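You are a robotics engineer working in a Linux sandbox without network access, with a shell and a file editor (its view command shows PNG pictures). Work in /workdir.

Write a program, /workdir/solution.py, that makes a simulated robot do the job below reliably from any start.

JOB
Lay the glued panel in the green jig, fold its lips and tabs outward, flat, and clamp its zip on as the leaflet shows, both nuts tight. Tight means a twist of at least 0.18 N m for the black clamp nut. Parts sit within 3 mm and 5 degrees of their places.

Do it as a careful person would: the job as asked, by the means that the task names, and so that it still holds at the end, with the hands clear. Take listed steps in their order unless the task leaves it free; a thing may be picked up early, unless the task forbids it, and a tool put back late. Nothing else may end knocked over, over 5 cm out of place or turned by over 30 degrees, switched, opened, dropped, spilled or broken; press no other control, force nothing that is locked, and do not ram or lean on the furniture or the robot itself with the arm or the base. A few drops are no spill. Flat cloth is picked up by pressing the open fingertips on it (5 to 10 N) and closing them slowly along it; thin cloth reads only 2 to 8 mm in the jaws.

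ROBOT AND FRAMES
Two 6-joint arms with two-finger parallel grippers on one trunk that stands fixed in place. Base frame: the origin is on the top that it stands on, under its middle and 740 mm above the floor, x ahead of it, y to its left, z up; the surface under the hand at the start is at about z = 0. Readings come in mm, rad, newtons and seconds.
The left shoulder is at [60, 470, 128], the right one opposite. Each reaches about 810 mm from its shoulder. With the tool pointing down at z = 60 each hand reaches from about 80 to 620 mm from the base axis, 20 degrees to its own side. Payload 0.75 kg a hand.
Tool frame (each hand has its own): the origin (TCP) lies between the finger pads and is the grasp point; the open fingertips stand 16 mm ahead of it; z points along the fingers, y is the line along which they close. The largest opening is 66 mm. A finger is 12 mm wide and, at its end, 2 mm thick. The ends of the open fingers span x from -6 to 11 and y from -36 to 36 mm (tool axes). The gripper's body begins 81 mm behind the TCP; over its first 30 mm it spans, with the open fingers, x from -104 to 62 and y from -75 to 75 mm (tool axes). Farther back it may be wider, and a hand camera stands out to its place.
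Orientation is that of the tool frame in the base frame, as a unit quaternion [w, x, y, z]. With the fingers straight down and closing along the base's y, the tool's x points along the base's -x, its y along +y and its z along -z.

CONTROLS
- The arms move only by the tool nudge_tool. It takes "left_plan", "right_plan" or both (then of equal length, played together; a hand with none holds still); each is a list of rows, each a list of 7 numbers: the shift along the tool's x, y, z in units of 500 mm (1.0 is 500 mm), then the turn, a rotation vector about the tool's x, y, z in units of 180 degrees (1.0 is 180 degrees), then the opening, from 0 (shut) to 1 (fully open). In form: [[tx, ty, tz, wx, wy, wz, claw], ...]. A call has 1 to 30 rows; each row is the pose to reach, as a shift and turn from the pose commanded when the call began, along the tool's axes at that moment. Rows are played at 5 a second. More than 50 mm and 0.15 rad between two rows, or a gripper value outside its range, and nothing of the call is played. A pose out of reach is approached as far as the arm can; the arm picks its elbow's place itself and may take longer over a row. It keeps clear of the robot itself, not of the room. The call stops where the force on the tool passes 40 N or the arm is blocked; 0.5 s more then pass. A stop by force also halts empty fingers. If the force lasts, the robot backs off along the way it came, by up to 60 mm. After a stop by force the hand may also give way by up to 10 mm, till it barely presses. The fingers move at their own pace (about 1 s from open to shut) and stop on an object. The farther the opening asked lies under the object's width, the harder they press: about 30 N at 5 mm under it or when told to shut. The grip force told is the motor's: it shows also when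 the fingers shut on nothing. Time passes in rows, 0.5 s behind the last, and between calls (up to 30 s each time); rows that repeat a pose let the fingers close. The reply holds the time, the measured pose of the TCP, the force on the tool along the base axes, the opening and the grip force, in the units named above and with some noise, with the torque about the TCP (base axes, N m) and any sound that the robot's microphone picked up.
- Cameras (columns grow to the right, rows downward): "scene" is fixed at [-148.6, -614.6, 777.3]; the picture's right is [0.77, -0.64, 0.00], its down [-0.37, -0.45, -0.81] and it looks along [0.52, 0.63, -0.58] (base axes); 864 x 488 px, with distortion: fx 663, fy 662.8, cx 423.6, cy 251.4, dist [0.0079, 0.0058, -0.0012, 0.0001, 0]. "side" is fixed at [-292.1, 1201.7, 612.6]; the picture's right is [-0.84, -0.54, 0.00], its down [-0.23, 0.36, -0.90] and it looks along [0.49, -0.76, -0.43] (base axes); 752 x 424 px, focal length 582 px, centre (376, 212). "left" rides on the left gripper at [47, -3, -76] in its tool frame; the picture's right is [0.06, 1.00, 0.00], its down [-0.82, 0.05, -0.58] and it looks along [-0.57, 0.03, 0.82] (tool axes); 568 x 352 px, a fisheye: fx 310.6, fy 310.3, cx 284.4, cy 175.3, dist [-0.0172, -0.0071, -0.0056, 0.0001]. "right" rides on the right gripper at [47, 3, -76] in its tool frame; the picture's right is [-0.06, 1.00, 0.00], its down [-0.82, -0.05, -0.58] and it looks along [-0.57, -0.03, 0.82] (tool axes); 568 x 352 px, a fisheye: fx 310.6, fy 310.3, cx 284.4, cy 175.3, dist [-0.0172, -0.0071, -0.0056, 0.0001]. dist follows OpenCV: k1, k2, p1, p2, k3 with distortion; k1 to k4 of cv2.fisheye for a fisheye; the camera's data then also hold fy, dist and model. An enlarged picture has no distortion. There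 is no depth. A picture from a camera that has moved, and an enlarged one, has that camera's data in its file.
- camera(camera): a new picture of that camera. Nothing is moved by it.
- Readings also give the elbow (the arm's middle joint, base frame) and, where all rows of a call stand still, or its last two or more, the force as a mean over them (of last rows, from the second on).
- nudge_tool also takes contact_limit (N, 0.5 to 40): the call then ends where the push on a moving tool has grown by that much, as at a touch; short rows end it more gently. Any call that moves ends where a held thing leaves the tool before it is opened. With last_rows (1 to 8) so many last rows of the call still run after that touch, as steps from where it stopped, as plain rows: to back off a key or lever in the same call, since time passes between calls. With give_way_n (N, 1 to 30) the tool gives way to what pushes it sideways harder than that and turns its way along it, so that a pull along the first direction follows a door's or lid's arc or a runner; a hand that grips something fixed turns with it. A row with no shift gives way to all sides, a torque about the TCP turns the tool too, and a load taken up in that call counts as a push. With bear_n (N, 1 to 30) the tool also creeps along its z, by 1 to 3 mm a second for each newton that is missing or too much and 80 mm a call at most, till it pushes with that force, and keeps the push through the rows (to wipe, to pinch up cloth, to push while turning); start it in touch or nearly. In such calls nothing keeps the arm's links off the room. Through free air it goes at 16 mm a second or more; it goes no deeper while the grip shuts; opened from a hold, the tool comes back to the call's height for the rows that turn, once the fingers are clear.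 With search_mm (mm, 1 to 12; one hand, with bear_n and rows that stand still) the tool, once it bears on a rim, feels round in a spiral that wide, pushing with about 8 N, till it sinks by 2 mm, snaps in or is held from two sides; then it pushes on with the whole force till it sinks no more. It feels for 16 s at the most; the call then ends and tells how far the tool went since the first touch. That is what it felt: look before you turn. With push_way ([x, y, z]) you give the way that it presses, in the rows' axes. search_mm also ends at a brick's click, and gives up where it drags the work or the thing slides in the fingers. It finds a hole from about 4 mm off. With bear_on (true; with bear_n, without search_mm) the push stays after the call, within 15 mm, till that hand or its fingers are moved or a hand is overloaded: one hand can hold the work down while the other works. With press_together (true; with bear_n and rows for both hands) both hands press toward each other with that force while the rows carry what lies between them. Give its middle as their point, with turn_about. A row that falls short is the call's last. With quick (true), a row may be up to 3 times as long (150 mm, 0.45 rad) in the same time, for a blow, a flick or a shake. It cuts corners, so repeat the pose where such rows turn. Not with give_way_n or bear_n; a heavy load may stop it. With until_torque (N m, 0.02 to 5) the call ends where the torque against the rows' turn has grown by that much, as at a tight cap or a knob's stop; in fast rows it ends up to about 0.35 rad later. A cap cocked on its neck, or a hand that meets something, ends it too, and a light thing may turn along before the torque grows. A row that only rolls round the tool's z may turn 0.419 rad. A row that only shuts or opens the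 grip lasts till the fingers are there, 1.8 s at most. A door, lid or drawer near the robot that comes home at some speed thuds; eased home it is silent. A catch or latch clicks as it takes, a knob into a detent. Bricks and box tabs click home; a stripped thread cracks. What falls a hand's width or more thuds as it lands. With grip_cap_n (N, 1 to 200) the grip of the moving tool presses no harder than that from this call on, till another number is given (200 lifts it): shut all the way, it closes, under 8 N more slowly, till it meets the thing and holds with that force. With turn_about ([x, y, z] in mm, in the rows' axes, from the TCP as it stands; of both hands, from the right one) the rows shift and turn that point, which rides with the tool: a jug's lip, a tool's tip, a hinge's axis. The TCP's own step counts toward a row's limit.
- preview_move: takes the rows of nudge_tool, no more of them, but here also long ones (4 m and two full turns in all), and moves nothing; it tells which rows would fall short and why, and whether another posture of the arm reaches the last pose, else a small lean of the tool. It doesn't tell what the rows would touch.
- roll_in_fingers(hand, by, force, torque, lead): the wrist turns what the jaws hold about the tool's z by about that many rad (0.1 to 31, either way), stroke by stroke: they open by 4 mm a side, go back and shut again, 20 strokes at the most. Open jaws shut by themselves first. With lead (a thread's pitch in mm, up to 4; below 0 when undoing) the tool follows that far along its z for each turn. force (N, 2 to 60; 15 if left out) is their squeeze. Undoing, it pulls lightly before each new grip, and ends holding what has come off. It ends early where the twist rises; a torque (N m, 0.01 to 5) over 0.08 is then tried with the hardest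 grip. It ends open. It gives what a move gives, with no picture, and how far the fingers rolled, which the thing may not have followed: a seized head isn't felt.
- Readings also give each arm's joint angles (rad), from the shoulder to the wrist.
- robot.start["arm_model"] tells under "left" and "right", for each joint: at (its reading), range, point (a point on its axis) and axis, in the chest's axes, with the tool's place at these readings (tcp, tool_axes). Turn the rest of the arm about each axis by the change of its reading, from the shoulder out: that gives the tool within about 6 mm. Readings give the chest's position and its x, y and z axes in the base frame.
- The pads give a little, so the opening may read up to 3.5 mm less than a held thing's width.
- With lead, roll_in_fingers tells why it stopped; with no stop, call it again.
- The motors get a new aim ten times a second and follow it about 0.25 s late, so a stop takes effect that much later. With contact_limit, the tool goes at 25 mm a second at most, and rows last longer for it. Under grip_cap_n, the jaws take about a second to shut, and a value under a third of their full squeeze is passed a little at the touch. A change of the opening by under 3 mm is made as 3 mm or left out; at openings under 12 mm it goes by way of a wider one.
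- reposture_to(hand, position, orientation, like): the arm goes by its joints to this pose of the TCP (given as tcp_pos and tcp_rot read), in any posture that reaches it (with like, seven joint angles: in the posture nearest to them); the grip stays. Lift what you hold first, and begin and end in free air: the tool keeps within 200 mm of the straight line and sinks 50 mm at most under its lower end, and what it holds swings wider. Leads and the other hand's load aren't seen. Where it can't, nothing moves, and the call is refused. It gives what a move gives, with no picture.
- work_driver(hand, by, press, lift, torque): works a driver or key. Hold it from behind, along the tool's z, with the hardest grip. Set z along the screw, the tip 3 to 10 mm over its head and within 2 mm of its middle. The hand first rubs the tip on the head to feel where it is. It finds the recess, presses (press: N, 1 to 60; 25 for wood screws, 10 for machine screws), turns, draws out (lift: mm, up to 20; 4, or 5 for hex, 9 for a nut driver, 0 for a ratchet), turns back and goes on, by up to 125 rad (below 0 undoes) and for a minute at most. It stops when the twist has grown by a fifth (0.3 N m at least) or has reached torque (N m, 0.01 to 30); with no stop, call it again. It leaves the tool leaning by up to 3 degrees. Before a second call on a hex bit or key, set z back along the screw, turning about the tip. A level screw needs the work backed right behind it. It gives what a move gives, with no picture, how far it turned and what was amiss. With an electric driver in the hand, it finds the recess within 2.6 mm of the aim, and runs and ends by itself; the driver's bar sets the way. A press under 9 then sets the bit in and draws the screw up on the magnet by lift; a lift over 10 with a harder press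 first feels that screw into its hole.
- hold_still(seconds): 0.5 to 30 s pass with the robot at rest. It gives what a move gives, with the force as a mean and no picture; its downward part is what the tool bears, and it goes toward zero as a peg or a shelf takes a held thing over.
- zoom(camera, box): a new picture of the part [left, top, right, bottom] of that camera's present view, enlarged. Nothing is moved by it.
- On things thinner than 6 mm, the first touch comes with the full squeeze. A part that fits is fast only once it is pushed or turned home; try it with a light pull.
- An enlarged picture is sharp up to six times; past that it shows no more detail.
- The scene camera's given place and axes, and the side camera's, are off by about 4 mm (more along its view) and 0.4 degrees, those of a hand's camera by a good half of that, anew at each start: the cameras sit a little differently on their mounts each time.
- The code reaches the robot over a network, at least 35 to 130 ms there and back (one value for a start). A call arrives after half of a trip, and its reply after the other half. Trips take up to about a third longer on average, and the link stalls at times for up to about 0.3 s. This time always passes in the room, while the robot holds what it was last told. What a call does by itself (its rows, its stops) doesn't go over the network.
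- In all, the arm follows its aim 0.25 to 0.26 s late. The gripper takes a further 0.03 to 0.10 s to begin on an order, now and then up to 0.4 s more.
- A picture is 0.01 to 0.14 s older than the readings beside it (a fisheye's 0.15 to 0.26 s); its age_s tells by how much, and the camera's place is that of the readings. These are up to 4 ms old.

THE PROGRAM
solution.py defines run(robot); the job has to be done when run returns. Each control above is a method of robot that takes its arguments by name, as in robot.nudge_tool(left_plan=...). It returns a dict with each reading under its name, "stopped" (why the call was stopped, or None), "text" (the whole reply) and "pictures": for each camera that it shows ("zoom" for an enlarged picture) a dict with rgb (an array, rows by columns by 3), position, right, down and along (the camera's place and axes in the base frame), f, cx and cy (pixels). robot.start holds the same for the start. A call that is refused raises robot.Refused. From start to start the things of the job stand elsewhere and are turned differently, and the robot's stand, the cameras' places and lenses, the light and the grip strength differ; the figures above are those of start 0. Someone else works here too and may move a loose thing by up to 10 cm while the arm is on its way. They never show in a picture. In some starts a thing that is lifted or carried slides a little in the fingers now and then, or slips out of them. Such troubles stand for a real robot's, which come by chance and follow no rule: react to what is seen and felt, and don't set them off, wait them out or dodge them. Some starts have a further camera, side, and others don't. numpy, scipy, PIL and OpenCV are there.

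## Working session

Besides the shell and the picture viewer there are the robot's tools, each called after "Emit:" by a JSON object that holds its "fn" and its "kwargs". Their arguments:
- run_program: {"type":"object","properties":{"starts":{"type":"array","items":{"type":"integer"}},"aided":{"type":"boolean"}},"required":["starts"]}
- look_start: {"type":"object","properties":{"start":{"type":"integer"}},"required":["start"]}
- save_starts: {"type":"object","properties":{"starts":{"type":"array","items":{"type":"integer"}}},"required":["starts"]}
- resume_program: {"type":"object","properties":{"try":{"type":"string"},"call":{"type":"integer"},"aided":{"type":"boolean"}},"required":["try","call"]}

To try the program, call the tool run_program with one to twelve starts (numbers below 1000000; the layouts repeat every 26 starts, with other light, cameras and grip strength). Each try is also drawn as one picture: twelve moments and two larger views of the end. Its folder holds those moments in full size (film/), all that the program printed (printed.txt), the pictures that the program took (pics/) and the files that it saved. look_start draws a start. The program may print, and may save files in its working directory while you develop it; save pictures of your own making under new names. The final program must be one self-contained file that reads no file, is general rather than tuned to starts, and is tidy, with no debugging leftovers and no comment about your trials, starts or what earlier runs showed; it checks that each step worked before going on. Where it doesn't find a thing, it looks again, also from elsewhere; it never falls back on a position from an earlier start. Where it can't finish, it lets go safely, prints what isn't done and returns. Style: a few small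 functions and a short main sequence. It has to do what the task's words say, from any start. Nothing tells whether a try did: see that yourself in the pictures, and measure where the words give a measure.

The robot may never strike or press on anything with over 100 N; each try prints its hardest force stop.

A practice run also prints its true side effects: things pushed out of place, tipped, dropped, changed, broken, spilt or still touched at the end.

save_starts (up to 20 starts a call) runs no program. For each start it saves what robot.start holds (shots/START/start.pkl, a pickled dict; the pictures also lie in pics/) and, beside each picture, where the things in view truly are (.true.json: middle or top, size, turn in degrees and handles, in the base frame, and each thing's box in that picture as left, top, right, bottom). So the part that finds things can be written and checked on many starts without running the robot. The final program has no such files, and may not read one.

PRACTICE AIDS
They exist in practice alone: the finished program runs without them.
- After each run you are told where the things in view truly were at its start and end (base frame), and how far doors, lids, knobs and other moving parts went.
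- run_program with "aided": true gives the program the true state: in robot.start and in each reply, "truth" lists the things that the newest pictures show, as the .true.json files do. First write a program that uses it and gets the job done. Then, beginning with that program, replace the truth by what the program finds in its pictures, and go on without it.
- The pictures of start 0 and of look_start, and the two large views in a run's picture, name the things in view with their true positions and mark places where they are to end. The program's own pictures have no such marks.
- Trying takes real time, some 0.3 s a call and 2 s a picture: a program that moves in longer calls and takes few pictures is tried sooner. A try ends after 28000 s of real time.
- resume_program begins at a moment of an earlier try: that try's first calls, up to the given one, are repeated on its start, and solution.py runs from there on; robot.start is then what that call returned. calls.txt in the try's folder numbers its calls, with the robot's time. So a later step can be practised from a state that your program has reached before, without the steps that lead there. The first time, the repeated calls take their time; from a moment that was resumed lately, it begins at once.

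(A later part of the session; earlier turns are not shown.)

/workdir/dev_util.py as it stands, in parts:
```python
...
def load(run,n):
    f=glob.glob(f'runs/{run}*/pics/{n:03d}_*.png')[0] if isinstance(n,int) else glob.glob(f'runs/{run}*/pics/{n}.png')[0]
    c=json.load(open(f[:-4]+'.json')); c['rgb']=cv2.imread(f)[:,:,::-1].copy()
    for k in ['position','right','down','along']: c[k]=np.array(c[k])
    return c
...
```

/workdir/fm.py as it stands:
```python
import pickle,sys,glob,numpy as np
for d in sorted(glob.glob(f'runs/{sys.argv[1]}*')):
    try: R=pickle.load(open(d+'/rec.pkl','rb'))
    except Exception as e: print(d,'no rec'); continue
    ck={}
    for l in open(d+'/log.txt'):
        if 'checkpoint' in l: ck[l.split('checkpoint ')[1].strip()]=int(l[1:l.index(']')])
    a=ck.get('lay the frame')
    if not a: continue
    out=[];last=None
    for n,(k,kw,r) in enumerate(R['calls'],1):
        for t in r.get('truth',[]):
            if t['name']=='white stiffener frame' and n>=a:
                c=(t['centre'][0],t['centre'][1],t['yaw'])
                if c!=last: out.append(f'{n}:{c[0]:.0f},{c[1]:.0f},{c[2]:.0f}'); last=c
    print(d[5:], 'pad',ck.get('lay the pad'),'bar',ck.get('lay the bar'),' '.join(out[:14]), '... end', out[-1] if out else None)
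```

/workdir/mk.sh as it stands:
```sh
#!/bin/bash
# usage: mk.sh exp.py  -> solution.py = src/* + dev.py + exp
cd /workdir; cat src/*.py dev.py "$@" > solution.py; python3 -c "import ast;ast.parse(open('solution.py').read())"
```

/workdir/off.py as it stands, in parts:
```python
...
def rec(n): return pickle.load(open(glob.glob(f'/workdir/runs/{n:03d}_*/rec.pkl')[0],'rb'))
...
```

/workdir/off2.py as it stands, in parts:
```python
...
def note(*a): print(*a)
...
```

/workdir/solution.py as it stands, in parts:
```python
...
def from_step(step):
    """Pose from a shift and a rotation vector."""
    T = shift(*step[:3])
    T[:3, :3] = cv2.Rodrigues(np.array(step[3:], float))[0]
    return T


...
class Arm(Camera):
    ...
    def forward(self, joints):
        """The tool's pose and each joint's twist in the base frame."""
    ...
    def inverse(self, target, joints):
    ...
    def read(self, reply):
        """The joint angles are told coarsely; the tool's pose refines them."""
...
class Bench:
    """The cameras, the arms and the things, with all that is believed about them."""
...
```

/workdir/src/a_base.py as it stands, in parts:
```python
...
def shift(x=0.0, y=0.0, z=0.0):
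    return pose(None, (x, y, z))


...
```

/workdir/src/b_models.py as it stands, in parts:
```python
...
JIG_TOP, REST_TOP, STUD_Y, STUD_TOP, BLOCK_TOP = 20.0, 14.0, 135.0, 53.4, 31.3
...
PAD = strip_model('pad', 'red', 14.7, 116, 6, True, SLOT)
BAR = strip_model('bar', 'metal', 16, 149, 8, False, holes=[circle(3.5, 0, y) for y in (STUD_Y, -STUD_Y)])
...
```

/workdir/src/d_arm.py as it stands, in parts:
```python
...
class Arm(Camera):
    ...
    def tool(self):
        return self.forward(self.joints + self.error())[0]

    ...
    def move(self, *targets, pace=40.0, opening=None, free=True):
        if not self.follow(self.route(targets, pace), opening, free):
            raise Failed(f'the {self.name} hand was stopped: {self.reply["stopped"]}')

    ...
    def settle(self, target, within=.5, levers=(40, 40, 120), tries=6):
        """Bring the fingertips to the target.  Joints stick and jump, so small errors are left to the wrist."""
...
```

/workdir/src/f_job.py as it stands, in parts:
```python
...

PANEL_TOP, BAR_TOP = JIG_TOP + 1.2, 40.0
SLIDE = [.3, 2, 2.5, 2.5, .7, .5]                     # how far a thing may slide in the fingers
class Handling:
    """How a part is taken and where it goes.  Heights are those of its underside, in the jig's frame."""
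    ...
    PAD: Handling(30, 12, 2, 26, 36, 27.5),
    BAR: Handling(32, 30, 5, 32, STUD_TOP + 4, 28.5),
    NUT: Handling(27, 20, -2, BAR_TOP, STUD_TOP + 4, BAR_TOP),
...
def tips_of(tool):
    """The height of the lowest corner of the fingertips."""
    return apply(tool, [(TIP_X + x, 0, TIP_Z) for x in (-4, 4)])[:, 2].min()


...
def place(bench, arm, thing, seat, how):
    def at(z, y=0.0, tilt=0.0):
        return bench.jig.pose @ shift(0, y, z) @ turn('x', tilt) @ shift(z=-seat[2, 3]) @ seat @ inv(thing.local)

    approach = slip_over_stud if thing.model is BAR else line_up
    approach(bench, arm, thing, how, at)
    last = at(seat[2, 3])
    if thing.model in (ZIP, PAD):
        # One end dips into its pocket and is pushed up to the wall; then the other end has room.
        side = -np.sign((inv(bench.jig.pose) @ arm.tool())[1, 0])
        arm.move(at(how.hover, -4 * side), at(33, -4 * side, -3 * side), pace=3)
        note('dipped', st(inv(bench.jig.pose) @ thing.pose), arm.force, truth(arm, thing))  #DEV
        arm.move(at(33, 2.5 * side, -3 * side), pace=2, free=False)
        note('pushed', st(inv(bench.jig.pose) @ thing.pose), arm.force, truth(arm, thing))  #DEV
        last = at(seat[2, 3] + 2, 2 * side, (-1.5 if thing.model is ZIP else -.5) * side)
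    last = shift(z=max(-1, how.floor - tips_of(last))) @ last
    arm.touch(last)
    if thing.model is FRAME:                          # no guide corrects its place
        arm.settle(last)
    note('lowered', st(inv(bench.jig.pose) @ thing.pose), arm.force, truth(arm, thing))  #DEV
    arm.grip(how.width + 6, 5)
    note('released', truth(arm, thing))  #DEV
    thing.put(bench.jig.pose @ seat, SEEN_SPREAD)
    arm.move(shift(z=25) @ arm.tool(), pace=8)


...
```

```bash
cd /workdir && cat off2.py | head -40; cat > jb.py <<'E'
import pickle,sys,numpy as np,types
src=open('solution.py').read().split('# ---- dev helpers')[0]
M=types.ModuleType('m'); exec(compile(src,'s','exec'),M.__dict__); M.note=lambda*a:None
np.set_printoptions(precision=2,suppress=True,linewidth=200)
def series(run,hand='left'):
    R=pickle.load(open(f'runs/{run}/rec.pkl','rb'))
    class Rb: start=R['start']
    b=M.Bench(Rb); arm=getattr(b,hand)
    C=arm.forward(arm.joints)[0]; qc=arm.joints.copy(); out=[]
    for n,(k,kw,r) in enumerate(R['calls'],1):
        if k=='nudge_tool' and hand+'_plan' in kw:
            arm.read(r); rows=np.array(kw[hand+'_plan'])
            if r['stopped']: qc=arm.joints.copy(); C=arm.forward(qc)[0]
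            else:
                for row in rows:
                    qc=arm.inverse(C@M.from_step(row[:6]*(500,500,500,np.pi,np.pi,np.pi)),qc)
                C=arm.forward(qc)[0]
            out.append((n,len(rows),np.degrees(arm.joints),np.degrees(qc),r[hand+'_gripper_width'],r[hand+'_contact_force'],r[hand+'_tcp_pos']))
    return out
if __name__=='__main__':
    last=None
    for n,nr,q,qc,w,f,p in series(sys.argv[1]):
        if int(sys.argv[2])<=n<=int(sys.argv[3]): print(n,nr,'dq',q-last,'cmd-q',qc-q,w,p)
        last=q
E
python3 jb.py 067_start70 205 250
```

```text
# offline helper with dev functions + checkpoint loader
from off import *
import off
class R0:
    n=0; last={}
def note(*a): print(*a)
off.note=note; off.show=lambda *a: None; off.truth=lambda *a:''
def load_ck(run,call):
    D=pickle.load(open(glob.glob(f'/workdir/runs/{run if isinstance(run,str) else str(run).zfill(3)}*/ck_{call}.pkl')[0],'rb'))
    robot=Fake(D['start']); b=Bench(robot); P=[b.belief]+b.belief.parts
    for o,S in zip(P,D['S']):
        h=S.pop('_holder'); o.__dict__.update(S)
        if isinstance(o,Thing): o.holder=getattr(b,h) if h else None
    b.stack={P[k] for k in D['stack']}
    return robot,b
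def goto(robot,b,R,n,first=0):
    """read the last readings before call n (1-based) and return that call's picture"""
    calls=R['calls']
    for k,kw,r in calls[:n-first-1][::-1]:
        if 'left_tcp_rot' in r:
            b.left.read(r); b.right.read(r); break
    k,kw,r=calls[n-first-1]; cam=getattr(b,kw['camera'])
    return cam,replay(robot,cam,r)
206 14 dq [-66.31 -29.92  17.66  25.86  20.15 -75.28] cmd-q [-0.82 -0.33  0.3  -0.06 -0.26 -0.86] 65.8 [291.3, 455.8, 210.6]
208 15 dq [ 38.01  55.77 -62.1   -0.65  -3.21  41.38] cmd-q [-0.23 -1.83  1.16  0.67 -0.72 -0.28] 65.8 [481.3, 131.1, 172.1]
210 24 dq [  0.66  18.72 -12.2   -0.16   4.09 -89.68] cmd-q [-0.07 -1.82 -0.02  0.63 -0.07  0.25] 46.2 [496.6, 111.9, 56.6]
212 4 dq [ 0.1   0.    2.2   0.   -2.36 -0.03] cmd-q [ 0.01 -1.67 -0.68  0.67  0.12  0.01] 46.2 [495.8, 111.3, 45.1]
213 4 dq [ 0.02 -0.02 -1.41  0.51  0.74 -0.01] cmd-q [-0.08 -1.74  0.66  0.49 -0.72  0.01] 46.2 [497.0, 107.9, 52.7]
214 4 dq [-0.04 -0.03  0.78 -0.38 -0.88  0.27] cmd-q [-0.03 -1.73  0.24  0.75 -0.14 -0.15] 46.2 [498.1, 109.2, 48.8]
215 4 dq [ 0.   -0.02  0.15  0.41  0.51 -0.37] cmd-q [-0.07 -1.73  0.17  0.5  -0.62  0.17] 46.2 [495.3, 109.5, 48.4]
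216 4 dq [-0.06  0.01 -0.82 -0.27 -0.1   0.3 ] cmd-q [-0.01 -1.56  0.63  0.69 -0.37  0.  ] 46.2 [499.0, 108.5, 52.5]
217 4 dq [ 0.04 -0.05  0.31  0.    0.06  0.01] cmd-q [ 0.1  -1.63  0.88  0.35 -0.75  0.17] 46.2 [497.6, 109.1, 51.4]
218 4 dq [ 0.02  0.04 -0.84  0.34  0.8  -0.05] cmd-q [-0.02 -1.39  1.41  0.33 -1.25  0.11] 46.2 [497.2, 107.7, 55.5]
219 2 dq [-0.02  0.23  0.04 -0.36 -0.78  0.12] cmd-q [ 0.08 -0.52  1.44  0.56 -0.8   0.14] 46.2 [499.9, 107.5, 52.9]
220 3 dq [ 0.17  0.05  0.36  0.27 -0.37  0.01] cmd-q [ 0.03 -1.54  1.55  0.55 -0.97 -0.22] 46.2 [498.1, 105.6, 50.6]
221 4 dq [-0.17 -0.01  1.26 -0.26 -0.94 -0.3 ] cmd-q [-0.04 -0.53  0.74  0.39 -0.55  0.11] 46.2 [498.4, 108.7, 44.1]
222 2 dq [ 0.06  0.13  0.19 -0.07 -0.04  0.5 ] cmd-q [ 0.18 -0.35  0.99  0.61 -0.63  0.04] 46.2 [497.6, 108.9, 41.8]
223 2 dq [ 0.02  0.12  0.39  0.08 -0.86 -0.19] cmd-q [ 0.18 -0.33  1.02  0.56 -0.66 -0.14] 46.2 [498.3, 107.8, 38.6]
224 3 dq [ 0.04  0.26  0.15 -0.39 -0.27 -0.11] cmd-q [ 0.15 -0.45  1.26  0.53 -0.89  0.14] 46.2 [498.8, 108.6, 35.1]
225 3 dq [ 0.06  0.21  0.74  0.33 -0.75  0.28] cmd-q [ 0.11 -0.51  0.9   0.46 -0.62  0.15] 46.2 [497.1, 107.7, 29.2]
226 1 dq [ 0.04 -0.05  0.58 -0.3   0.04 -0.08] cmd-q [ 0.01 -2.74  0.44  0.39 -0.38 -0.16] 46.2 [495.5, 109.8, 26.7]
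227 1 dq [ 0.01 -0.01  0.11  0.01 -0.3   0.  ] cmd-q [-0.01 -1.55  0.46  0.44 -0.52  0.06] 46.2 [495.9, 109.3, 26.2]
228 8 dq [ 0.02 -0.04  0.01  0.01  0.09  0.01] cmd-q [-0.03 -1.51  0.45  0.43 -0.6   0.05] 31.5 [495.5, 109.3, 26.5]
229 7 dq [-0.03 -0.33 -2.82  0.04  3.1   0.02] cmd-q [ 0.03 -2.04  1.09  0.4  -0.81  0.04] 31.5 [496.6, 108.5, 44.5]
230 12 dq [ 12.76 -28.89  44.37  -0.24 -15.68  10.2 ] cmd-q [-0.28 -1.17  0.24  0.63 -0.28 -0.57] 31.5 [331.5, 115.3, 78.5]
232 5 dq [-0.14  0.8   0.52  0.19 -1.2  -0.39] cmd-q [-0.24 -1.13  0.15  0.55 -0.37 -0.5 ] 31.5 [332.4, 115.2, 69.7]
233 4 dq [-0.03 -0.01 -0.01 -0.14 -0.12 -0.17] cmd-q [-0.2  -1.18  0.28  0.64 -0.5  -0.3 ] 31.5 [333.2, 115.3, 69.7]
234 4 dq [ 0.01 -0.01  0.   -0.05 -0.05  0.01] cmd-q [-0.24 -1.17  0.27  0.77 -0.48 -0.39] 31.5 [333.4, 115.2, 69.8]
235 4 dq [-0.03 -0.    0.01  0.12 -0.12  0.21] cmd-q [-0.21 -1.18  0.26  0.71 -0.38 -0.56] 31.5 [333.5, 114.8, 69.8]
236 4 dq [-0.03 -0.04  0.03  0.18 -0.05 -0.48] cmd-q [-0.21 -1.14  0.24  0.6  -0.32 -0.17] 31.5 [333.3, 114.5, 70.0]
237 4 dq [ 0.02 -0.01 -0.   -0.    0.05  0.14] cmd-q [-0.25 -1.18  0.27  0.65 -0.36 -0.24] 31.5 [333.1, 114.5, 70.1]
239 2 dq [-0.04  0.34  0.45 -0.03 -0.6  -0.13] cmd-q [-0.05 -0.12  0.37  0.39 -0.34  0.11] 31.5 [333.0, 115.4, 65.2]
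240 2 dq [-0.01  0.25 -0.01 -0.16 -0.39  0.28] cmd-q [ 0.02 -0.01 -0.33  0.43 -0.29 -0.07] 31.5 [334.2, 114.9, 63.3]
241 2 dq [ 0.01  0.42  0.01 -0.09 -0.19 -0.09] cmd-q [ 0.05 -0.06 -0.22  0.4  -0.36  0.12] 31.5 [334.4, 115.0, 59.9]
242 2 dq [ 0.02  0.33 -0.07  0.04 -0.41 -0.15] cmd-q [ 0.06 -0.12 -0.05  0.27 -0.27  0.34] 31.5 [335.1, 113.7, 57.6]
243 1 dq [-0.03  0.01 -0.    0.06  0.04 -0.05] cmd-q [-0.2  -1.2   0.27  0.59 -0.41 -0.26] 31.5 [335.1, 113.8, 57.6]
244 2 dq [-0.02  0.38  0.63 -0.   -0.88 -0.04] cmd-q [-0.01 -0.27  0.35  0.39 -0.14  0.11] 31.5 [334.7, 114.8, 51.6]
245 1 dq [ 0.01  0.15  0.05 -0.03 -0.08  0.21] cmd-q [ 0.04 -0.15 -0.25  0.32 -0.04  0.08] 31.5 [334.5, 115.0, 50.2]
246 1 dq [ 0.    0.02  0.69 -0.07 -0.82  0.09] cmd-q [ 0.09  0.01 -0.04  0.33  0.06  0.11] 31.5 [334.0, 116.1, 46.7]
247 1 dq [-0.03  0.05  0.54  0.22 -0.78 -0.27] cmd-q [-0.21 -1.23 -0.27  0.43  0.41 -0.04] 31.5 [333.5, 116.1, 43.8]
248 5 dq [-0.04 -0.09  0.12 -0.14  0.04  0.28] cmd-q [-0.17 -1.15 -0.39  0.57  0.37 -0.32] 38.5 [333.5, 117.2, 43.9]
249 7 dq [-0.11 -2.29 -1.72  0.04  3.76 -0.32] cmd-q [-0.12 -0.88  0.01  0.62 -0.16 -0.01] 38.5 [333.5, 117.8, 70.0]
250 23 dq [ -0.57  -4.68 -16.88   0.45  21.49  89.15] cmd-q [-0.05 -0.94  0.25  0.44 -0.31  0.16] 66.0 [335.8, 118.0, 193.1]
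```

```bash
cd /workdir && python3 - <<'E'
p='src/f_job.py'; s=open(p).read()
s=s.replace("BAR: Handling(32, 30, 5, 32, STUD_TOP + 4, 28.5),","BAR: Handling(32, 30, 5, 32, STUD_TOP + 4, 30.5),")
old="""        arm.settle(last)
    note('lowered',"""
new="""        arm.settle(last)
    for _ in range(3):                                # the opening fingers mustn't drag the frame
        if thing.model in (PAD, BAR) and tips_of(arm.tool()) < FRAME_TOP + 1:
            note('too low', tips_of(arm.tool()))  #DEV
            arm.move(shift(z=1.5) @ arm.tool(), pace=2, free=False)
    note('tips', tips_of(arm.tool()))  #DEV
    note('lowered',"""
assert old in s
s=s.replace(old,new)
s=s.replace("PANEL_TOP, BAR_TOP = JIG_TOP + 1.2, 40.0","PANEL_TOP, FRAME_TOP, BAR_TOP = JIG_TOP + 1.2, 25.5, 40.0")
open(p,'w').write(s)
E
./mk.sh e3.py
```

```text
(no output)
```

Emit:
{"fn": "run_program", "kwargs": {"starts": [130,131,132,133,134,135,136,137,139,140,141,142], "aided": true}}

```text
start 130: the program ran to its end; ended at 822 s after 448 calls; force stops 0; side effects: none; picture: runs/068_start130/film.png
truly, at the start (base frame, mm): glued purse panel middle [341.0, 488.0, 15.0], turned -89.0 degrees; black zip middle [383.0, -82.0, 17.0], turned -19.0 degrees; white stiffener frame middle [362.0, -144.0, 15.0], turned -19.0 degrees; red press pad middle [438.0, 169.0, 17.0], turned -92.0 degrees; press bar middle [502.0, 168.0, 18.0], turned -92.0 degrees; black clamp nut middle [187.0, 311.0, 8.0], turned 86.0 degrees; black clamp nut middle [575.0, 447.0, 8.0], turned 150.0 degrees; letter r type middle [388.0, -461.0, 20.0], turned 90.0 degrees; letter m type middle [442.0, -483.0, 20.0], turned -90.0 degrees; letter e type middle [388.0, -417.0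, 20.0], turned -90.0 degrees; letter t type middle [442.0, -439.0, 20.0], turned -90.0 degrees; type board middle [415.0, -505.0, 5.0], turned -90.0 degrees; leaflet middle [609.0, -505.0, 133.0], turned -90.0 degrees; slotted plate middle [370.0, -315.0, 17.0], turned 0.0 degrees; plate rest middle [370.0, -315.0, 7.0], turned -90.0 degrees; lower window lip middle [365.0, 489.0, 19.0], turned to 68.0 degrees (shut 0.0, open 110.0)
truly, at the end (base frame, mm): glued purse panel middle [305.0, 165.0, 21.0], turned -90.0 degrees; black zip middle [336.0, 166.0, 25.0], turned -90.0 degrees; white stiffener frame middle [336.0, 164.0, 24.0], turned -90.0 degrees; red press pad middle [336.0, 164.0, 28.0], turned -90.0 degrees; press bar middle [336.0, 164.0, 36.0], turned -90.0 degrees; black clamp nut middle [335.0, 30.0, 47.0], turned -18.0 degrees; black clamp nut middle [335.0, 300.0, 47.0], turned -91.0 degrees; panel rest middle [341.0, 488.0, 7.0], turned -89.0 degrees; letter r type middle [388.0, -461.0, 20.0], turned 90.0 degrees; letter e type middle [388.0, -417.0, 20.0], turned -90.0 degrees; type board middle [415.0, -505.0, 5.0], turned -90.0 degrees; letter m type middle [442.0, -483.0, 20.0], turned -90.0 degrees; letter t type middle [442.0, -439.0, 20.0], turned -90.0 degrees; slotted plate middle [370.0, -315.0, 17.0], turned 0.0 degrees; plate rest middle [370.0, -315.0, 7.0], turned -90.0 degrees; leaflet middle [609.0, -505.0, 133.0], turned -90.0 degrees
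truly, parts that move: lower window lip turns from 0 (shut) to 110 (open) degrees: 68 at the start, -0 to 68 on the way, -0 at the end; upper window lip turns from 0 (shut) to 110 (open) degrees: 68 at the start, -0 to 68 on the way, -0 at the end; second end tab turns from 0 (shut) to 110 (open) degrees: 68 at the start, -0 to 68 on the way, -0 at the end; first end tab turns from 0 (shut) to 110 (open) degrees: 68 at the start, -0 to 68 on the way, -0 at the end

start 131: the program ran to its end; ended at 758 s after 422 calls; force stops 0; side effects: none; picture: runs/068_start131/film.png
truly, at the start (base frame, mm): glued purse panel middle [335.0, 416.0, 15.0], turned -88.0 degrees; black zip middle [317.0, -147.0, 17.0], turned 34.0 degrees; white stiffener frame middle [354.0, -202.0, 15.0], turned 34.0 degrees; red press pad middle [439.0, 149.0, 17.0], turned -91.0 degrees; press bar middle [503.0, 148.0, 18.0], turned -91.0 degrees; black clamp nut middle [133.0, 341.0, 8.0], turned 90.0 degrees; black clamp nut middle [582.0, 373.0, 8.0], turned -56.0 degrees; zip rest middle [335.0, -174.0, 7.0], turned -56.0 degrees; bar rest middle [471.0, 148.0, 7.0], turned -91.0 degrees; second end tab middle [369.0, 331.0, 18.0], turned to 68.0 degrees (shut 0.0, open 110.0); leaflet middle [634.0, 115.0, 133.0], turned -90.0 degrees; lower window lip middle [359.0, 416.0, 19.0], turned to 68.0 degrees (shut 0.0, open 110.0); upper window lip middle [372.0, 417.0, 19.0], turned to 68.0 degrees (shut 0.0, open 110.0); panel rest middle [335.0, 416.0, 7.0], turned -88.0 degrees; slotted plate middle [370.0, -365.0, 17.0], turned 0.0 degrees; plate rest middle [370.0, -365.0, 7.0], turned -90.0 degrees
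truly, at the end (base frame, mm): glued purse panel middle [306.0, 114.0, 21.0], turned -90.0 degrees; black zip middle [335.0, 114.0, 25.0], turned -90.0 degrees; white stiffener frame middle [335.0, 115.0, 24.0], turned 90.0 degrees; red press pad middle [336.0, 114.0, 28.0], turned -90.0 degrees; press bar middle [336.0, 114.0, 36.0], turned -90.0 degrees; black clamp nut middle [335.0, -20.0, 47.0], turned -157.0 degrees; black clamp nut middle [335.0, 250.0, 47.0], turned 110.0 degrees; letter e type middle [388.0, -467.0, 20.0], turned -90.0 degrees; letter r type middle [388.0, -511.0, 20.0], turned 90.0 degrees; panel rest middle [335.0, 416.0, 7.0], turned -88.0 degrees; slotted plate middle [370.0, -365.0, 17.0], turned 0.0 degrees; letter t type middle [442.0, -489.0, 20.0], turned -90.0 degrees; plate rest middle [370.0, -365.0, 7.0], turned -90.0 degrees; letter m type middle [442.0, -533.0, 20.0], turned -90.0 degrees; type board middle [415.0, -555.0, 5.0], turned -90.0 degrees; leaflet middle [609.0, -555.0, 133.0], turned -90.0 degrees
truly, parts that move: second end tab turns from 0 (shut) to 110 (open) degrees: 68 at the start, -0 to 68 on the way, -0 at the end; lower window lip turns from 0 (shut) to 110 (open) degrees: 68 at the start, -0 to 68 on the way, -0 at the end; upper window lip turns from 0 (shut) to 110 (open) degrees: 68 at the start, -0 to 68 on the way, -0 at the end; first end tab turns from 0 (shut) to 110 (open) degrees: 68 at the start, -0 to 68 on the way, -0 at the end

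start 132: the program ran to its end; ended at 837 s after 467 calls; force stops 0; side effects: none; picture: runs/068_start132/film.png
truly, at the start (base frame, mm): glued purse panel middle [298.0, 412.0, 15.0], turned -76.0 degrees; black zip middle [300.0, -128.0, 17.0], turned -7.0 degrees; white stiffener frame middle [292.0, -194.0, 15.0], turned -7.0 degrees; red press pad middle [438.0, 115.0, 17.0], turned -90.0 degrees; press bar middle [502.0, 115.0, 18.0], turned -90.0 degrees; black clamp nut middle [482.0, 475.0, 8.0], turned 19.0 degrees; black clamp nut middle [471.0, 389.0, 8.0], turned 16.0 degrees; letter e type middle [388.0, -467.0, 20.0], turned -90.0 degrees; letter r type middle [388.0, -511.0, 20.0], turned 90.0 degrees; letter t type middle [442.0, -489.0, 20.0], turned -90.0 degrees; letter m type middle [442.0, -533.0, 20.0], turned -90.0 degrees; slotted plate middle [370.0, -365.0, 17.0], turned 0.0 degrees; type board middle [415.0, -555.0, 5.0], turned -90.0 degrees; plate rest middle [370.0, -365.0, 7.0], turned -90.0 degrees; leaflet middle [609.0, -555.0, 133.0], turned -90.0 degrees; lower window lip middle [321.0, 418.0, 19.0], turned to 68.0 degrees (shut 0.0, open 110.0)
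truly, at the end (base frame, mm): glued purse panel middle [305.0, 114.0, 21.0], turned -90.0 degrees; black zip middle [335.0, 114.0, 25.0], turned -90.0 degrees; white stiffener frame middle [335.0, 114.0, 24.0], turned -90.0 degrees; red press pad middle [335.0, 114.0, 28.0], turned -90.0 degrees; press bar middle [335.0, 115.0, 36.0], turned -90.0 degrees; black clamp nut middle [336.0, 250.0, 47.0], turned -55.0 degrees; black clamp nut middle [336.0, -20.0, 47.0], turned 116.0 degrees; panel rest middle [298.0, 412.0, 7.0], turned -76.0 degrees; letter e type middle [388.0, -467.0, 20.0], turned -90.0 degrees; letter r type middle [388.0, -511.0, 20.0], turned 90.0 degrees; slotted plate middle [370.0, -365.0, 17.0], turned 0.0 degrees; letter t type middle [442.0, -489.0, 20.0], turned -90.0 degrees; plate rest middle [370.0, -365.0, 7.0], turned -90.0 degrees; letter m type middle [442.0, -533.0, 20.0], turned -90.0 degrees; type board middle [415.0, -555.0, 5.0], turned -90.0 degrees; leaflet middle [609.0, -555.0, 133.0], turned -90.0 degrees
truly, parts that move: lower window lip turns from 0 (shut) to 110 (open) degrees: 68 at the start, -0 to 68 on the way, -0 at the end; upper window lip turns from 0 (shut) to 110 (open) degrees: 68 at the start, -0 to 68 on the way, -0 at the end; second end tab turns from 0 (shut) to 110 (open) degrees: 68 at the start, -0 to 68 on the way, -0 at the end; first end tab turns from 0 (shut) to 110 (open) degrees: 68 at the start, -0 to 68 on the way, -0 at the end

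start 133: the program ran to its end; ended at 775 s after 437 calls; force stops 0; side effects: none; picture: runs/068_start133/film.png
truly, at the start (base frame, mm): glued purse panel middle [320.0, 402.0, 15.0], turned -91.0 degrees; black zip middle [223.0, -78.0, 17.0], turned -23.0 degrees; white stiffener frame middle [197.0, -139.0, 15.0], turned -23.0 degrees; red press pad middle [428.0, 98.0, 17.0], turned -91.0 degrees; press bar middle [492.0, 97.0, 18.0], turned -91.0 degrees; black clamp nut middle [426.0, 416.0, 8.0], turned 67.0 degrees; black clamp nut middle [444.0, 296.0, 8.0], turned 142.0 degrees; letter e type middle [388.0, -467.0, 20.0], turned -90.0 degrees; letter r type middle [388.0, -511.0, 20.0], turned 90.0 degrees; letter t type middle [442.0, -489.0, 20.0], turned -90.0 degrees; letter m type middle [442.0, -533.0, 20.0], turned -90.0 degrees; slotted plate middle [370.0, -365.0, 17.0], turned 0.0 degrees; type board middle [415.0, -555.0, 5.0], turned -90.0 degrees; plate rest middle [370.0, -365.0, 7.0], turned -90.0 degrees; leaflet middle [609.0, -555.0, 133.0], turned -90.0 degrees; lower window lip middle [344.0, 401.0, 19.0], turned to 68.0 degrees (shut 0.0, open 110.0)
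truly, at the end (base frame, mm): glued purse panel middle [305.0, 114.0, 21.0], turned -90.0 degrees; black zip middle [336.0, 114.0, 25.0], turned -90.0 degrees; white stiffener frame middle [336.0, 113.0, 24.0], turned -90.0 degrees; red press pad middle [336.0, 115.0, 28.0], turned -90.0 degrees; press bar middle [336.0, 114.0, 36.0], turned -90.0 degrees; black clamp nut middle [335.0, 250.0, 47.0], turned 12.0 degrees; black clamp nut middle [335.0, -20.0, 47.0], turned 0.0 degrees; panel rest middle [320.0, 402.0, 7.0], turned -91.0 degrees; letter e type middle [388.0, -467.0, 20.0], turned -90.0 degrees; letter r type middle [388.0, -511.0, 20.0], turned 90.0 degrees; slotted plate middle [370.0, -365.0, 17.0], turned 0.0 degrees; plate rest middle [370.0, -365.0, 7.0], turned -90.0 degrees; letter t type middle [442.0, -489.0, 20.0], turned -90.0 degrees; letter m type middle [442.0, -533.0, 20.0], turned -90.0 degrees; type board middle [415.0, -555.0, 5.0], turned -90.0 degrees; leaflet middle [609.0, -555.0, 133.0], turned -90.0 degrees
truly, parts that move: lower window lip turns from 0 (shut) to 110 (open) degrees: 68 at the start, -0 to 68 on the way, -0 at the end; upper window lip turns from 0 (shut) to 110 (open) degrees: 68 at the start, -0 to 68 on the way, -0 at the end; second end tab turns from 0 (shut) to 110 (open) degrees: 68 at the start, -0 to 68 on the way, -0 at the end; first end tab turns from 0 (shut) to 110 (open) degrees: 68 at the start, -0 to 68 on the way, -0 at the end

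start 134: the program ran to its end; ended at 870 s after 484 calls; force stops 0; side effects: none; picture: runs/068_start134/film.png
truly, at the start (base frame, mm): glued purse panel middle [232.0, 416.0, 15.0], turned -99.0 degrees; black zip middle [355.0, -118.0, 17.0], turned -20.0 degrees; white stiffener frame middle [332.0, -179.0, 15.0], turned -20.0 degrees; red press pad middle [438.0, 115.0, 17.0], turned -90.0 degrees; press bar middle [502.0, 115.0, 18.0], turned -90.0 degrees; black clamp nut middle [439.0, 270.0, 8.0], turned 130.0 degrees; black clamp nut middle [502.0, 337.0, 8.0], turned -74.0 degrees; letter e type middle [388.0, -467.0, 20.0], turned -90.0 degrees; letter r type middle [388.0, -511.0, 20.0], turned 90.0 degrees; letter t type middle [442.0, -489.0, 20.0], turned -90.0 degrees; letter m type middle [442.0, -533.0, 20.0], turned -90.0 degrees; slotted plate middle [370.0, -365.0, 17.0], turned 0.0 degrees; type board middle [415.0, -555.0, 5.0], turned -90.0 degrees; plate rest middle [370.0, -365.0, 7.0], turned -90.0 degrees; leaflet middle [609.0, -555.0, 133.0], turned -90.0 degrees; upper window lip middle [269.0, 410.0, 19.0], turned to 68.0 degrees (shut 0.0, open 110.0)
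truly, at the end (base frame, mm): glued purse panel middle [304.0, 115.0, 21.0], turned -90.0 degrees; black zip middle [336.0, 115.0, 25.0], turned -90.0 degrees; white stiffener frame middle [335.0, 114.0, 24.0], turned -90.0 degrees; red press pad middle [336.0, 114.0, 28.0], turned -90.0 degrees; press bar middle [335.0, 114.0, 36.0], turned -90.0 degrees; black clamp nut middle [335.0, -20.0, 47.0], turned 100.0 degrees; black clamp nut middle [336.0, 250.0, 47.0], turned 38.0 degrees; panel rest middle [233.0, 416.0, 7.0], turned -99.0 degrees; letter e type middle [388.0, -467.0, 20.0], turned -90.0 degrees; letter r type middle [388.0, -511.0, 20.0], turned 90.0 degrees; slotted plate middle [370.0, -365.0, 17.0], turned 0.0 degrees; plate rest middle [370.0, -365.0, 7.0], turned -90.0 degrees; letter t type middle [442.0, -489.0, 20.0], turned -90.0 degrees; letter m type middle [442.0, -533.0, 20.0], turned -90.0 degrees; type board middle [415.0, -555.0, 5.0], turned -90.0 degrees; leaflet middle [609.0, -555.0, 133.0], turned -90.0 degrees
truly, parts that move: upper window lip turns from 0 (shut) to 110 (open) degrees: 68 at the start, -0 to 68 on the way, -0 at the end; lower window lip turns from 0 (shut) to 110 (open) degrees: 68 at the start, -0 to 68 on the way, -0 at the end; first end tab turns from 0 (shut) to 110 (open) degrees: 68 at the start, -0 to 68 on the way, -0 at the end; second end tab turns from 0 (shut) to 110 (open) degrees: 68 at the start, -0 to 68 on the way, -0 at the end

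start 135: the program ran to its end; ended at 808 s after 463 calls; force stops 0; side effects: none; picture: runs/068_start135/film.png
truly, at the start (base frame, mm): glued purse panel middle [342.0, 429.0, 15.0], turned -94.0 degrees; black zip middle [313.0, -144.0, 17.0], turned 21.0 degrees; white stiffener frame middle [336.0, -205.0, 15.0], turned 21.0 degrees; red press pad middle [438.0, 115.0, 17.0], turned -90.0 degrees; press bar middle [502.0, 115.0, 18.0], turned -90.0 degrees; black clamp nut middle [460.0, 392.0, 8.0], turned -108.0 degrees; black clamp nut middle [464.0, 472.0, 8.0], turned 59.0 degrees; letter e type middle [388.0, -467.0, 20.0], turned -90.0 degrees; letter r type middle [388.0, -511.0, 20.0], turned 90.0 degrees; letter t type middle [442.0, -489.0, 20.0], turned -90.0 degrees; letter m type middle [442.0, -533.0, 20.0], turned -90.0 degrees; slotted plate middle [370.0, -365.0, 17.0], turned 0.0 degrees; type board middle [415.0, -555.0, 5.0], turned -90.0 degrees; plate rest middle [370.0, -365.0, 7.0], turned -90.0 degrees; leaflet middle [609.0, -555.0, 133.0], turned -90.0 degrees; lower window lip middle [366.0, 428.0, 19.0], turned to 68.0 degrees (shut 0.0, open 110.0)
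truly, at the end (base frame, mm): glued purse panel middle [305.0, 115.0, 21.0], turned -90.0 degrees; black zip middle [335.0, 114.0, 25.0], turned -90.0 degrees; white stiffener frame middle [334.0, 114.0, 24.0], turned 90.0 degrees; red press pad middle [335.0, 114.0, 28.0], turned -90.0 degrees; press bar middle [335.0, 116.0, 36.0], turned -90.0 degrees; black clamp nut middle [336.0, -20.0, 47.0], turned -158.0 degrees; black clamp nut middle [336.0, 250.0, 47.0], turned -59.0 degrees; letter e type middle [388.0, -467.0, 20.0], turned -90.0 degrees; letter r type middle [388.0, -511.0, 20.0], turned 90.0 degrees; panel rest middle [342.0, 429.0, 7.0], turned -94.0 degrees; slotted plate middle [370.0, -365.0, 17.0], turned 0.0 degrees; plate rest middle [370.0, -365.0, 7.0], turned -90.0 degrees; letter t type middle [442.0, -489.0, 20.0], turned -90.0 degrees; letter m type middle [442.0, -533.0, 20.0], turned -90.0 degrees; type board middle [415.0, -555.0, 5.0], turned -90.0 degrees; leaflet middle [609.0, -555.0, 133.0], turned -90.0 degrees
truly, parts that move: lower window lip turns from 0 (shut) to 110 (open) degrees: 68 at the start, -0 to 68 on the way, -0 at the end; upper window lip turns from 0 (shut) to 110 (open) degrees: 68 at the start, -0 to 68 on the way, -0 at the end; second end tab turns from 0 (shut) to 110 (open) degrees: 68 at the start, -0 to 68 on the way, -0 at the end; first end tab turns from 0 (shut) to 110 (open) degrees: 68 at the start, -0 to 68 on the way, -0 at the end

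start 136: the program ran to its end; ended at 772 s after 414 calls; force stops 0; side effects: none; picture: runs/068_start136/film.png
truly, at the start (base frame, mm): glued purse panel middle [276.0, 423.0, 15.0], turned -104.0 degrees; black zip middle [324.0, -134.0, 17.0], turned 25.0 degrees; white stiffener frame middle [351.0, -194.0, 15.0], turned 25.0 degrees; red press pad middle [438.0, 115.0, 17.0], turned -90.0 degrees; press bar middle [502.0, 115.0, 18.0], turned -90.0 degrees; black clamp nut middle [444.0, 322.0, 8.0], turned -79.0 degrees; black clamp nut middle [447.0, 408.0, 8.0], turned 74.0 degrees; letter e type middle [388.0, -467.0, 20.0], turned -90.0 degrees; letter r type middle [388.0, -511.0, 20.0], turned 90.0 degrees; letter t type middle [442.0, -489.0, 20.0], turned -90.0 degrees; letter m type middle [442.0, -533.0, 20.0], turned -90.0 degrees; slotted plate middle [370.0, -365.0, 17.0], turned 0.0 degrees; type board middle [415.0, -555.0, 5.0], turned -90.0 degrees; plate rest middle [370.0, -365.0, 7.0], turned -90.0 degrees; leaflet middle [609.0, -555.0, 133.0], turned -90.0 degrees; upper window lip middle [312.0, 414.0, 19.0], turned to 68.0 degrees (shut 0.0, open 110.0)
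truly, at the end (base frame, mm): glued purse panel middle [305.0, 114.0, 21.0], turned -90.0 degrees; black zip middle [335.0, 115.0, 25.0], turned -90.0 degrees; white stiffener frame middle [334.0, 115.0, 24.0], turned 90.0 degrees; red press pad middle [335.0, 114.0, 28.0], turned -90.0 degrees; press bar middle [336.0, 116.0, 36.0], turned -90.0 degrees; black clamp nut middle [335.0, 250.0, 47.0], turned -146.0 degrees; black clamp nut middle [336.0, -20.0, 47.0], turned -3.0 degrees; letter e type middle [388.0, -467.0, 20.0], turned -90.0 degrees; panel rest middle [276.0, 423.0, 7.0], turned -104.0 degrees; letter r type middle [388.0, -511.0, 20.0], turned 90.0 degrees; slotted plate middle [370.0, -365.0, 17.0], turned 0.0 degrees; plate rest middle [370.0, -365.0, 7.0], turned -90.0 degrees; letter t type middle [442.0, -489.0, 20.0], turned -90.0 degrees; letter m type middle [442.0, -533.0, 20.0], turned -90.0 degrees; type board middle [415.0, -555.0, 5.0], turned -90.0 degrees; leaflet middle [609.0, -555.0, 133.0], turned -90.0 degrees
truly, parts that move: upper window lip turns from 0 (shut) to 110 (open) degrees: 68 at the start, -0 to 68 on the way, -0 at the end; lower window lip turns from 0 (shut) to 110 (open) degrees: 68 at the start, -0 to 68 on the way, -0 at the end; second end tab turns from 0 (shut) to 110 (open) degrees: 68 at the start, -0 to 68 on the way, -0 at the end; first end tab turns from 0 (shut) to 110 (open) degrees: 68 at the start, -0 to 68 on the way, -0 at the end

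start 137: the program ran to its end; ended at 763 s after 434 calls; force stops 0; side effects: none; picture: runs/068_start137/film.png
truly, at the start (base frame, mm): glued purse panel middle [244.0, 433.0, 15.0], turned -91.0 degrees; black zip middle [224.0, -87.0, 17.0], turned -9.0 degrees; white stiffener frame middle [214.0, -152.0, 15.0], turned -9.0 degrees; red press pad middle [438.0, 115.0, 17.0], turned -90.0 degrees; press bar middle [502.0, 115.0, 18.0], turned -90.0 degrees; black clamp nut middle [433.0, 462.0, 8.0], turned 174.0 degrees; black clamp nut middle [416.0, 315.0, 8.0], turned -116.0 degrees; letter e type middle [388.0, -467.0, 20.0], turned -90.0 degrees; letter r type middle [388.0, -511.0, 20.0], turned 90.0 degrees; letter t type middle [442.0, -489.0, 20.0], turned -90.0 degrees; letter m type middle [442.0, -533.0, 20.0], turned -90.0 degrees; slotted plate middle [370.0, -365.0, 17.0], turned 0.0 degrees; type board middle [415.0, -555.0, 5.0], turned -90.0 degrees; plate rest middle [370.0, -365.0, 7.0], turned -90.0 degrees; leaflet middle [609.0, -555.0, 133.0], turned -90.0 degrees; upper window lip middle [281.0, 432.0, 19.0], turned to 68.0 degrees (shut 0.0, open 110.0)
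truly, at the end (base frame, mm): glued purse panel middle [304.0, 114.0, 21.0], turned -90.0 degrees; black zip middle [335.0, 116.0, 25.0], turned -90.0 degrees; white stiffener frame middle [335.0, 114.0, 24.0], turned -90.0 degrees; red press pad middle [336.0, 115.0, 28.0], turned -90.0 degrees; press bar middle [335.0, 116.0, 36.0], turned -90.0 degrees; black clamp nut middle [336.0, 250.0, 47.0], turned 23.0 degrees; black clamp nut middle [336.0, -20.0, 47.0], turned -115.0 degrees; panel rest middle [244.0, 433.0, 7.0], turned -91.0 degrees; letter e type middle [388.0, -467.0, 20.0], turned -90.0 degrees; letter r type middle [388.0, -511.0, 20.0], turned 90.0 degrees; slotted plate middle [370.0, -365.0, 17.0], turned 0.0 degrees; letter t type middle [442.0, -489.0, 20.0], turned -90.0 degrees; plate rest middle [370.0, -365.0, 7.0], turned -90.0 degrees; letter m type middle [442.0, -533.0, 20.0], turned -90.0 degrees; type board middle [415.0, -555.0, 5.0], turned -90.0 degrees; leaflet middle [609.0, -555.0, 133.0], turned -90.0 degrees
truly, parts that move: upper window lip turns from 0 (shut) to 110 (open) degrees: 68 at the start, -0 to 68 on the way, -0 at the end; lower window lip turns from 0 (shut) to 110 (open) degrees: 68 at the start, -0 to 68 on the way, -0 at the end; second end tab turns from 0 (shut) to 110 (open) degrees: 68 at the start, -0 to 68 on the way, -0 at the end; first end tab turns from 0 (shut) to 110 (open) degrees: 68 at the start, -0 to 68 on the way, -0 at the end

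start 139: the program ran to its end; ended at 781 s after 431 calls; force stops 0; side effects: none; picture: runs/068_start139/film.png
truly, at the start (base frame, mm): glued purse panel middle [311.0, 412.0, 15.0], turned -90.0 degrees; black zip middle [287.0, -105.0, 17.0], turned -15.0 degrees; white stiffener frame middle [270.0, -169.0, 15.0], turned -15.0 degrees; red press pad middle [430.0, 105.0, 17.0], turned -92.0 degrees; press bar middle [494.0, 103.0, 18.0], turned -92.0 degrees; black clamp nut middle [470.0, 441.0, 8.0], turned -74.0 degrees; black clamp nut middle [102.0, 273.0, 8.0], turned 130.0 degrees; letter e type middle [388.0, -467.0, 20.0], turned -90.0 degrees; letter r type middle [388.0, -511.0, 20.0], turned 90.0 degrees; letter t type middle [442.0, -489.0, 20.0], turned -90.0 degrees; letter m type middle [442.0, -533.0, 20.0], turned -90.0 degrees; slotted plate middle [370.0, -365.0, 17.0], turned 0.0 degrees; type board middle [415.0, -555.0, 5.0], turned -90.0 degrees; plate rest middle [370.0, -365.0, 7.0], turned -90.0 degrees; leaflet middle [609.0, -555.0, 133.0], turned -90.0 degrees; lower window lip middle [335.0, 413.0, 19.0], turned to 68.0 degrees (shut 0.0, open 110.0)
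truly, at the end (base frame, mm): glued purse panel middle [306.0, 114.0, 21.0], turned -90.0 degrees; black zip middle [336.0, 115.0, 25.0], turned -90.0 degrees; white stiffener frame middle [337.0, 114.0, 24.0], turned -90.0 degrees; red press pad middle [336.0, 114.0, 28.0], turned -90.0 degrees; press bar middle [335.0, 114.0, 36.0], turned -90.0 degrees; black clamp nut middle [336.0, 250.0, 47.0], turned -171.0 degrees; black clamp nut middle [335.0, -20.0, 47.0], turned 113.0 degrees; panel rest middle [311.0, 412.0, 7.0], turned -90.0 degrees; letter e type middle [388.0, -467.0, 20.0], turned -90.0 degrees; letter r type middle [388.0, -511.0, 20.0], turned 90.0 degrees; slotted plate middle [370.0, -365.0, 17.0], turned 0.0 degrees; plate rest middle [370.0, -365.0, 7.0], turned -90.0 degrees; letter t type middle [442.0, -489.0, 20.0], turned -90.0 degrees; letter m type middle [442.0, -533.0, 20.0], turned -90.0 degrees; type board middle [415.0, -555.0, 5.0], turned -90.0 degrees; leaflet middle [609.0, -555.0, 133.0], turned -90.0 degrees
truly, parts that move: lower window lip turns from 0 (shut) to 110 (open) degrees: 68 at the start, -0 to 68 on the way, -0 at the end; upper window lip turns from 0 (shut) to 110 (open) degrees: 68 at the start, -0 to 68 on the way, -0 at the end; second end tab turns from 0 (shut) to 110 (open) degrees: 68 at the start, -0 to 68 on the way, -0 at the end; first end tab turns from 0 (shut) to 110 (open) degrees: 68 at the start, -0 to 68 on the way, -0 at the end

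start 140: the program ran to its end; ended at 756 s after 446 calls; force stops 0; side effects: none; picture: runs/068_start140/film.png
truly, at the start (base frame, mm): glued purse panel middle [299.0, 475.0, 15.0], turned -82.0 degrees; black zip middle [196.0, -60.0, 17.0], turned -9.0 degrees; white stiffener frame middle [185.0, -125.0, 15.0], turned -9.0 degrees; red press pad middle [376.0, 145.0, 17.0], turned -90.0 degrees; press bar middle [440.0, 145.0, 18.0], turned -90.0 degrees; black clamp nut middle [177.0, 357.0, 8.0], turned 15.0 degrees; black clamp nut middle [497.0, 444.0, 8.0], turned 108.0 degrees; letter m type middle [392.0, -483.0, 20.0], turned -90.0 degrees; letter t type middle [392.0, -439.0, 20.0], turned -90.0 degrees; letter r type middle [338.0, -461.0, 20.0], turned 90.0 degrees; leaflet middle [559.0, -505.0, 133.0], turned -90.0 degrees; letter e type middle [338.0, -417.0, 20.0], turned -90.0 degrees; type board middle [365.0, -505.0, 5.0], turned -90.0 degrees; slotted plate middle [320.0, -315.0, 17.0], turned 0.0 degrees; plate rest middle [320.0, -315.0, 7.0], turned -90.0 degrees; lower window lip middle [322.0, 479.0, 19.0], turned to 68.0 degrees (shut 0.0, open 110.0)
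truly, at the end (base frame, mm): glued purse panel middle [255.0, 164.0, 21.0], turned -90.0 degrees; black zip middle [285.0, 165.0, 25.0], turned -90.0 degrees; white stiffener frame middle [285.0, 165.0, 24.0], turned -90.0 degrees; red press pad middle [285.0, 164.0, 28.0], turned -90.0 degrees; press bar middle [286.0, 164.0, 36.0], turned -90.0 degrees; black clamp nut middle [285.0, 30.0, 47.0], turned -21.0 degrees; black clamp nut middle [285.0, 300.0, 47.0], turned -85.0 degrees; letter r type middle [338.0, -461.0, 20.0], turned 90.0 degrees; letter e type middle [338.0, -417.0, 20.0], turned -90.0 degrees; panel rest middle [299.0, 475.0, 7.0], turned -82.0 degrees; letter m type middle [392.0, -483.0, 20.0], turned -90.0 degrees; letter t type middle [392.0, -439.0, 20.0], turned -90.0 degrees; type board middle [365.0, -505.0, 5.0], turned -90.0 degrees; slotted plate middle [320.0, -315.0, 17.0], turned 0.0 degrees; plate rest middle [320.0, -315.0, 7.0], turned -90.0 degrees; leaflet middle [559.0, -505.0, 133.0], turned -90.0 degrees
truly, parts that move: lower window lip turns from 0 (shut) to 110 (open) degrees: 68 at the start, -0 to 68 on the way, -0 at the end; upper window lip turns from 0 (shut) to 110 (open) degrees: 68 at the start, -0 to 68 on the way, -0 at the end; second end tab turns from 0 (shut) to 110 (open) degrees: 68 at the start, -0 to 68 on the way, -0 at the end; first end tab turns from 0 (shut) to 110 (open) degrees: 68 at the start, -0 to 68 on the way, -0 at the end

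start 141: the program ran to its end; ended at 760 s after 430 calls; force stops 0; side effects: none; picture: runs/068_start141/film.png
truly, at the start (base frame, mm): glued purse panel middle [269.0, 401.0, 15.0], turned -95.0 degrees; black zip middle [369.0, -98.0, 17.0], turned -1.0 degrees; white stiffener frame middle [367.0, -164.0, 15.0], turned -1.0 degrees; red press pad middle [432.0, 113.0, 17.0], turned -86.0 degrees; press bar middle [495.0, 117.0, 18.0], turned -86.0 degrees; black clamp nut middle [383.0, 353.0, 8.0], turned -92.0 degrees; black clamp nut middle [433.0, 264.0, 8.0], turned -112.0 degrees; zip rest middle [368.0, -131.0, 7.0], turned -91.0 degrees; upper window lip middle [306.0, 399.0, 19.0], turned to 68.0 degrees (shut 0.0, open 110.0); lower window lip middle [293.0, 400.0, 19.0], turned to 68.0 degrees (shut 0.0, open 110.0); bar rest middle [464.0, 115.0, 7.0], turned -86.0 degrees; second end tab middle [293.0, 313.0, 18.0], turned to 68.0 degrees (shut 0.0, open 110.0); first end tab middle [306.0, 485.0, 18.0], turned to 68.0 degrees (shut 0.0, open 110.0); panel rest middle [269.0, 401.0, 7.0], turned -95.0 degrees; leaflet middle [639.0, 153.0, 133.0], turned -89.0 degrees; slotted plate middle [370.0, -365.0, 17.0], turned 0.0 degrees
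truly, at the end (base frame, mm): glued purse panel middle [305.0, 114.0, 21.0], turned -90.0 degrees; black zip middle [335.0, 115.0, 25.0], turned -90.0 degrees; white stiffener frame middle [334.0, 115.0, 24.0], turned -90.0 degrees; red press pad middle [336.0, 114.0, 28.0], turned -90.0 degrees; press bar middle [335.0, 115.0, 36.0], turned -90.0 degrees; black clamp nut middle [336.0, 250.0, 47.0], turned 158.0 degrees; black clamp nut middle [336.0, -20.0, 47.0], turned -173.0 degrees; letter e type middle [388.0, -467.0, 20.0], turned -90.0 degrees; letter r type middle [388.0, -511.0, 20.0], turned 90.0 degrees; panel rest middle [269.0, 401.0, 7.0], turned -95.0 degrees; slotted plate middle [370.0, -365.0, 17.0], turned 0.0 degrees; letter t type middle [442.0, -489.0, 20.0], turned -90.0 degrees; plate rest middle [370.0, -365.0, 7.0], turned -90.0 degrees; letter m type middle [442.0, -533.0, 20.0], turned -90.0 degrees; type board middle [415.0, -555.0, 5.0], turned -90.0 degrees; leaflet middle [609.0, -555.0, 133.0], turned -90.0 degrees
truly, parts that move: upper window lip turns from 0 (shut) to 110 (open) degrees: 68 at the start, -0 to 68 on the way, -0 at the end; lower window lip turns from 0 (shut) to 110 (open) degrees: 68 at the start, -0 to 68 on the way, -0 at the end; second end tab turns from 0 (shut) to 110 (open) degrees: 68 at the start, -0 to 68 on the way, -0 at the end; first end tab turns from 0 (shut) to 110 (open) degrees: 68 at the start, -0 to 68 on the way, -0 at the end

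start 142: the program ran to its end; ended at 808 s after 449 calls; force stops 0; side effects: none; picture: runs/068_start142/film.png
truly, at the start (base frame, mm): glued purse panel middle [262.0, 402.0, 15.0], turned -81.0 degrees; black zip middle [270.0, -143.0, 17.0], turned -25.0 degrees; white stiffener frame middle [241.0, -202.0, 15.0], turned -25.0 degrees; red press pad middle [431.0, 112.0, 17.0], turned -89.0 degrees; press bar middle [495.0, 114.0, 18.0], turned -89.0 degrees; black clamp nut middle [432.0, 309.0, 8.0], turned -48.0 degrees; black clamp nut middle [522.0, 421.0, 8.0], turned 77.0 degrees; letter e type middle [388.0, -467.0, 20.0], turned -90.0 degrees; letter r type middle [388.0, -511.0, 20.0], turned 90.0 degrees; letter t type middle [442.0, -489.0, 20.0], turned -90.0 degrees; letter m type middle [442.0, -533.0, 20.0], turned -90.0 degrees; type board middle [415.0, -555.0, 5.0], turned -90.0 degrees; slotted plate middle [370.0, -365.0, 17.0], turned 0.0 degrees; plate rest middle [370.0, -365.0, 7.0], turned -90.0 degrees; leaflet middle [609.0, -555.0, 133.0], turned -90.0 degrees; upper window lip middle [298.0, 407.0, 19.0], turned to 68.0 degrees (shut 0.0, open 110.0)
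truly, at the end (base frame, mm): glued purse panel middle [304.0, 114.0, 21.0], turned -90.0 degrees; black zip middle [335.0, 114.0, 25.0], turned -90.0 degrees; white stiffener frame middle [336.0, 114.0, 24.0], turned -90.0 degrees; red press pad middle [335.0, 114.0, 28.0], turned -90.0 degrees; press bar middle [335.0, 116.0, 36.0], turned -90.0 degrees; black clamp nut middle [335.0, -20.0, 47.0], turned -62.0 degrees; black clamp nut middle [336.0, 250.0, 47.0], turned 66.0 degrees; letter e type middle [388.0, -467.0, 20.0], turned -90.0 degrees; panel rest middle [262.0, 402.0, 7.0], turned -81.0 degrees; letter r type middle [388.0, -511.0, 20.0], turned 90.0 degrees; slotted plate middle [370.0, -365.0, 17.0], turned 0.0 degrees; plate rest middle [370.0, -365.0, 7.0], turned -90.0 degrees; letter t type middle [442.0, -489.0, 20.0], turned -90.0 degrees; letter m type middle [442.0, -533.0, 20.0], turned -90.0 degrees; type board middle [415.0, -555.0, 5.0], turned -90.0 degrees; leaflet middle [609.0, -555.0, 133.0], turned -90.0 degrees
truly, parts that move: upper window lip turns from 0 (shut) to 110 (open) degrees: 68 at the start, -0 to 68 on the way, -0 at the end; lower window lip turns from 0 (shut) to 110 (open) degrees: 68 at the start, -0 to 68 on the way, -0 at the end; second end tab turns from 0 (shut) to 110 (open) degrees: 68 at the start, -0 to 68 on the way, -0 at the end; first end tab turns from 0 (shut) to 110 (open) degrees: 68 at the start, -0 to 68 on the way, -0 at the end
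```

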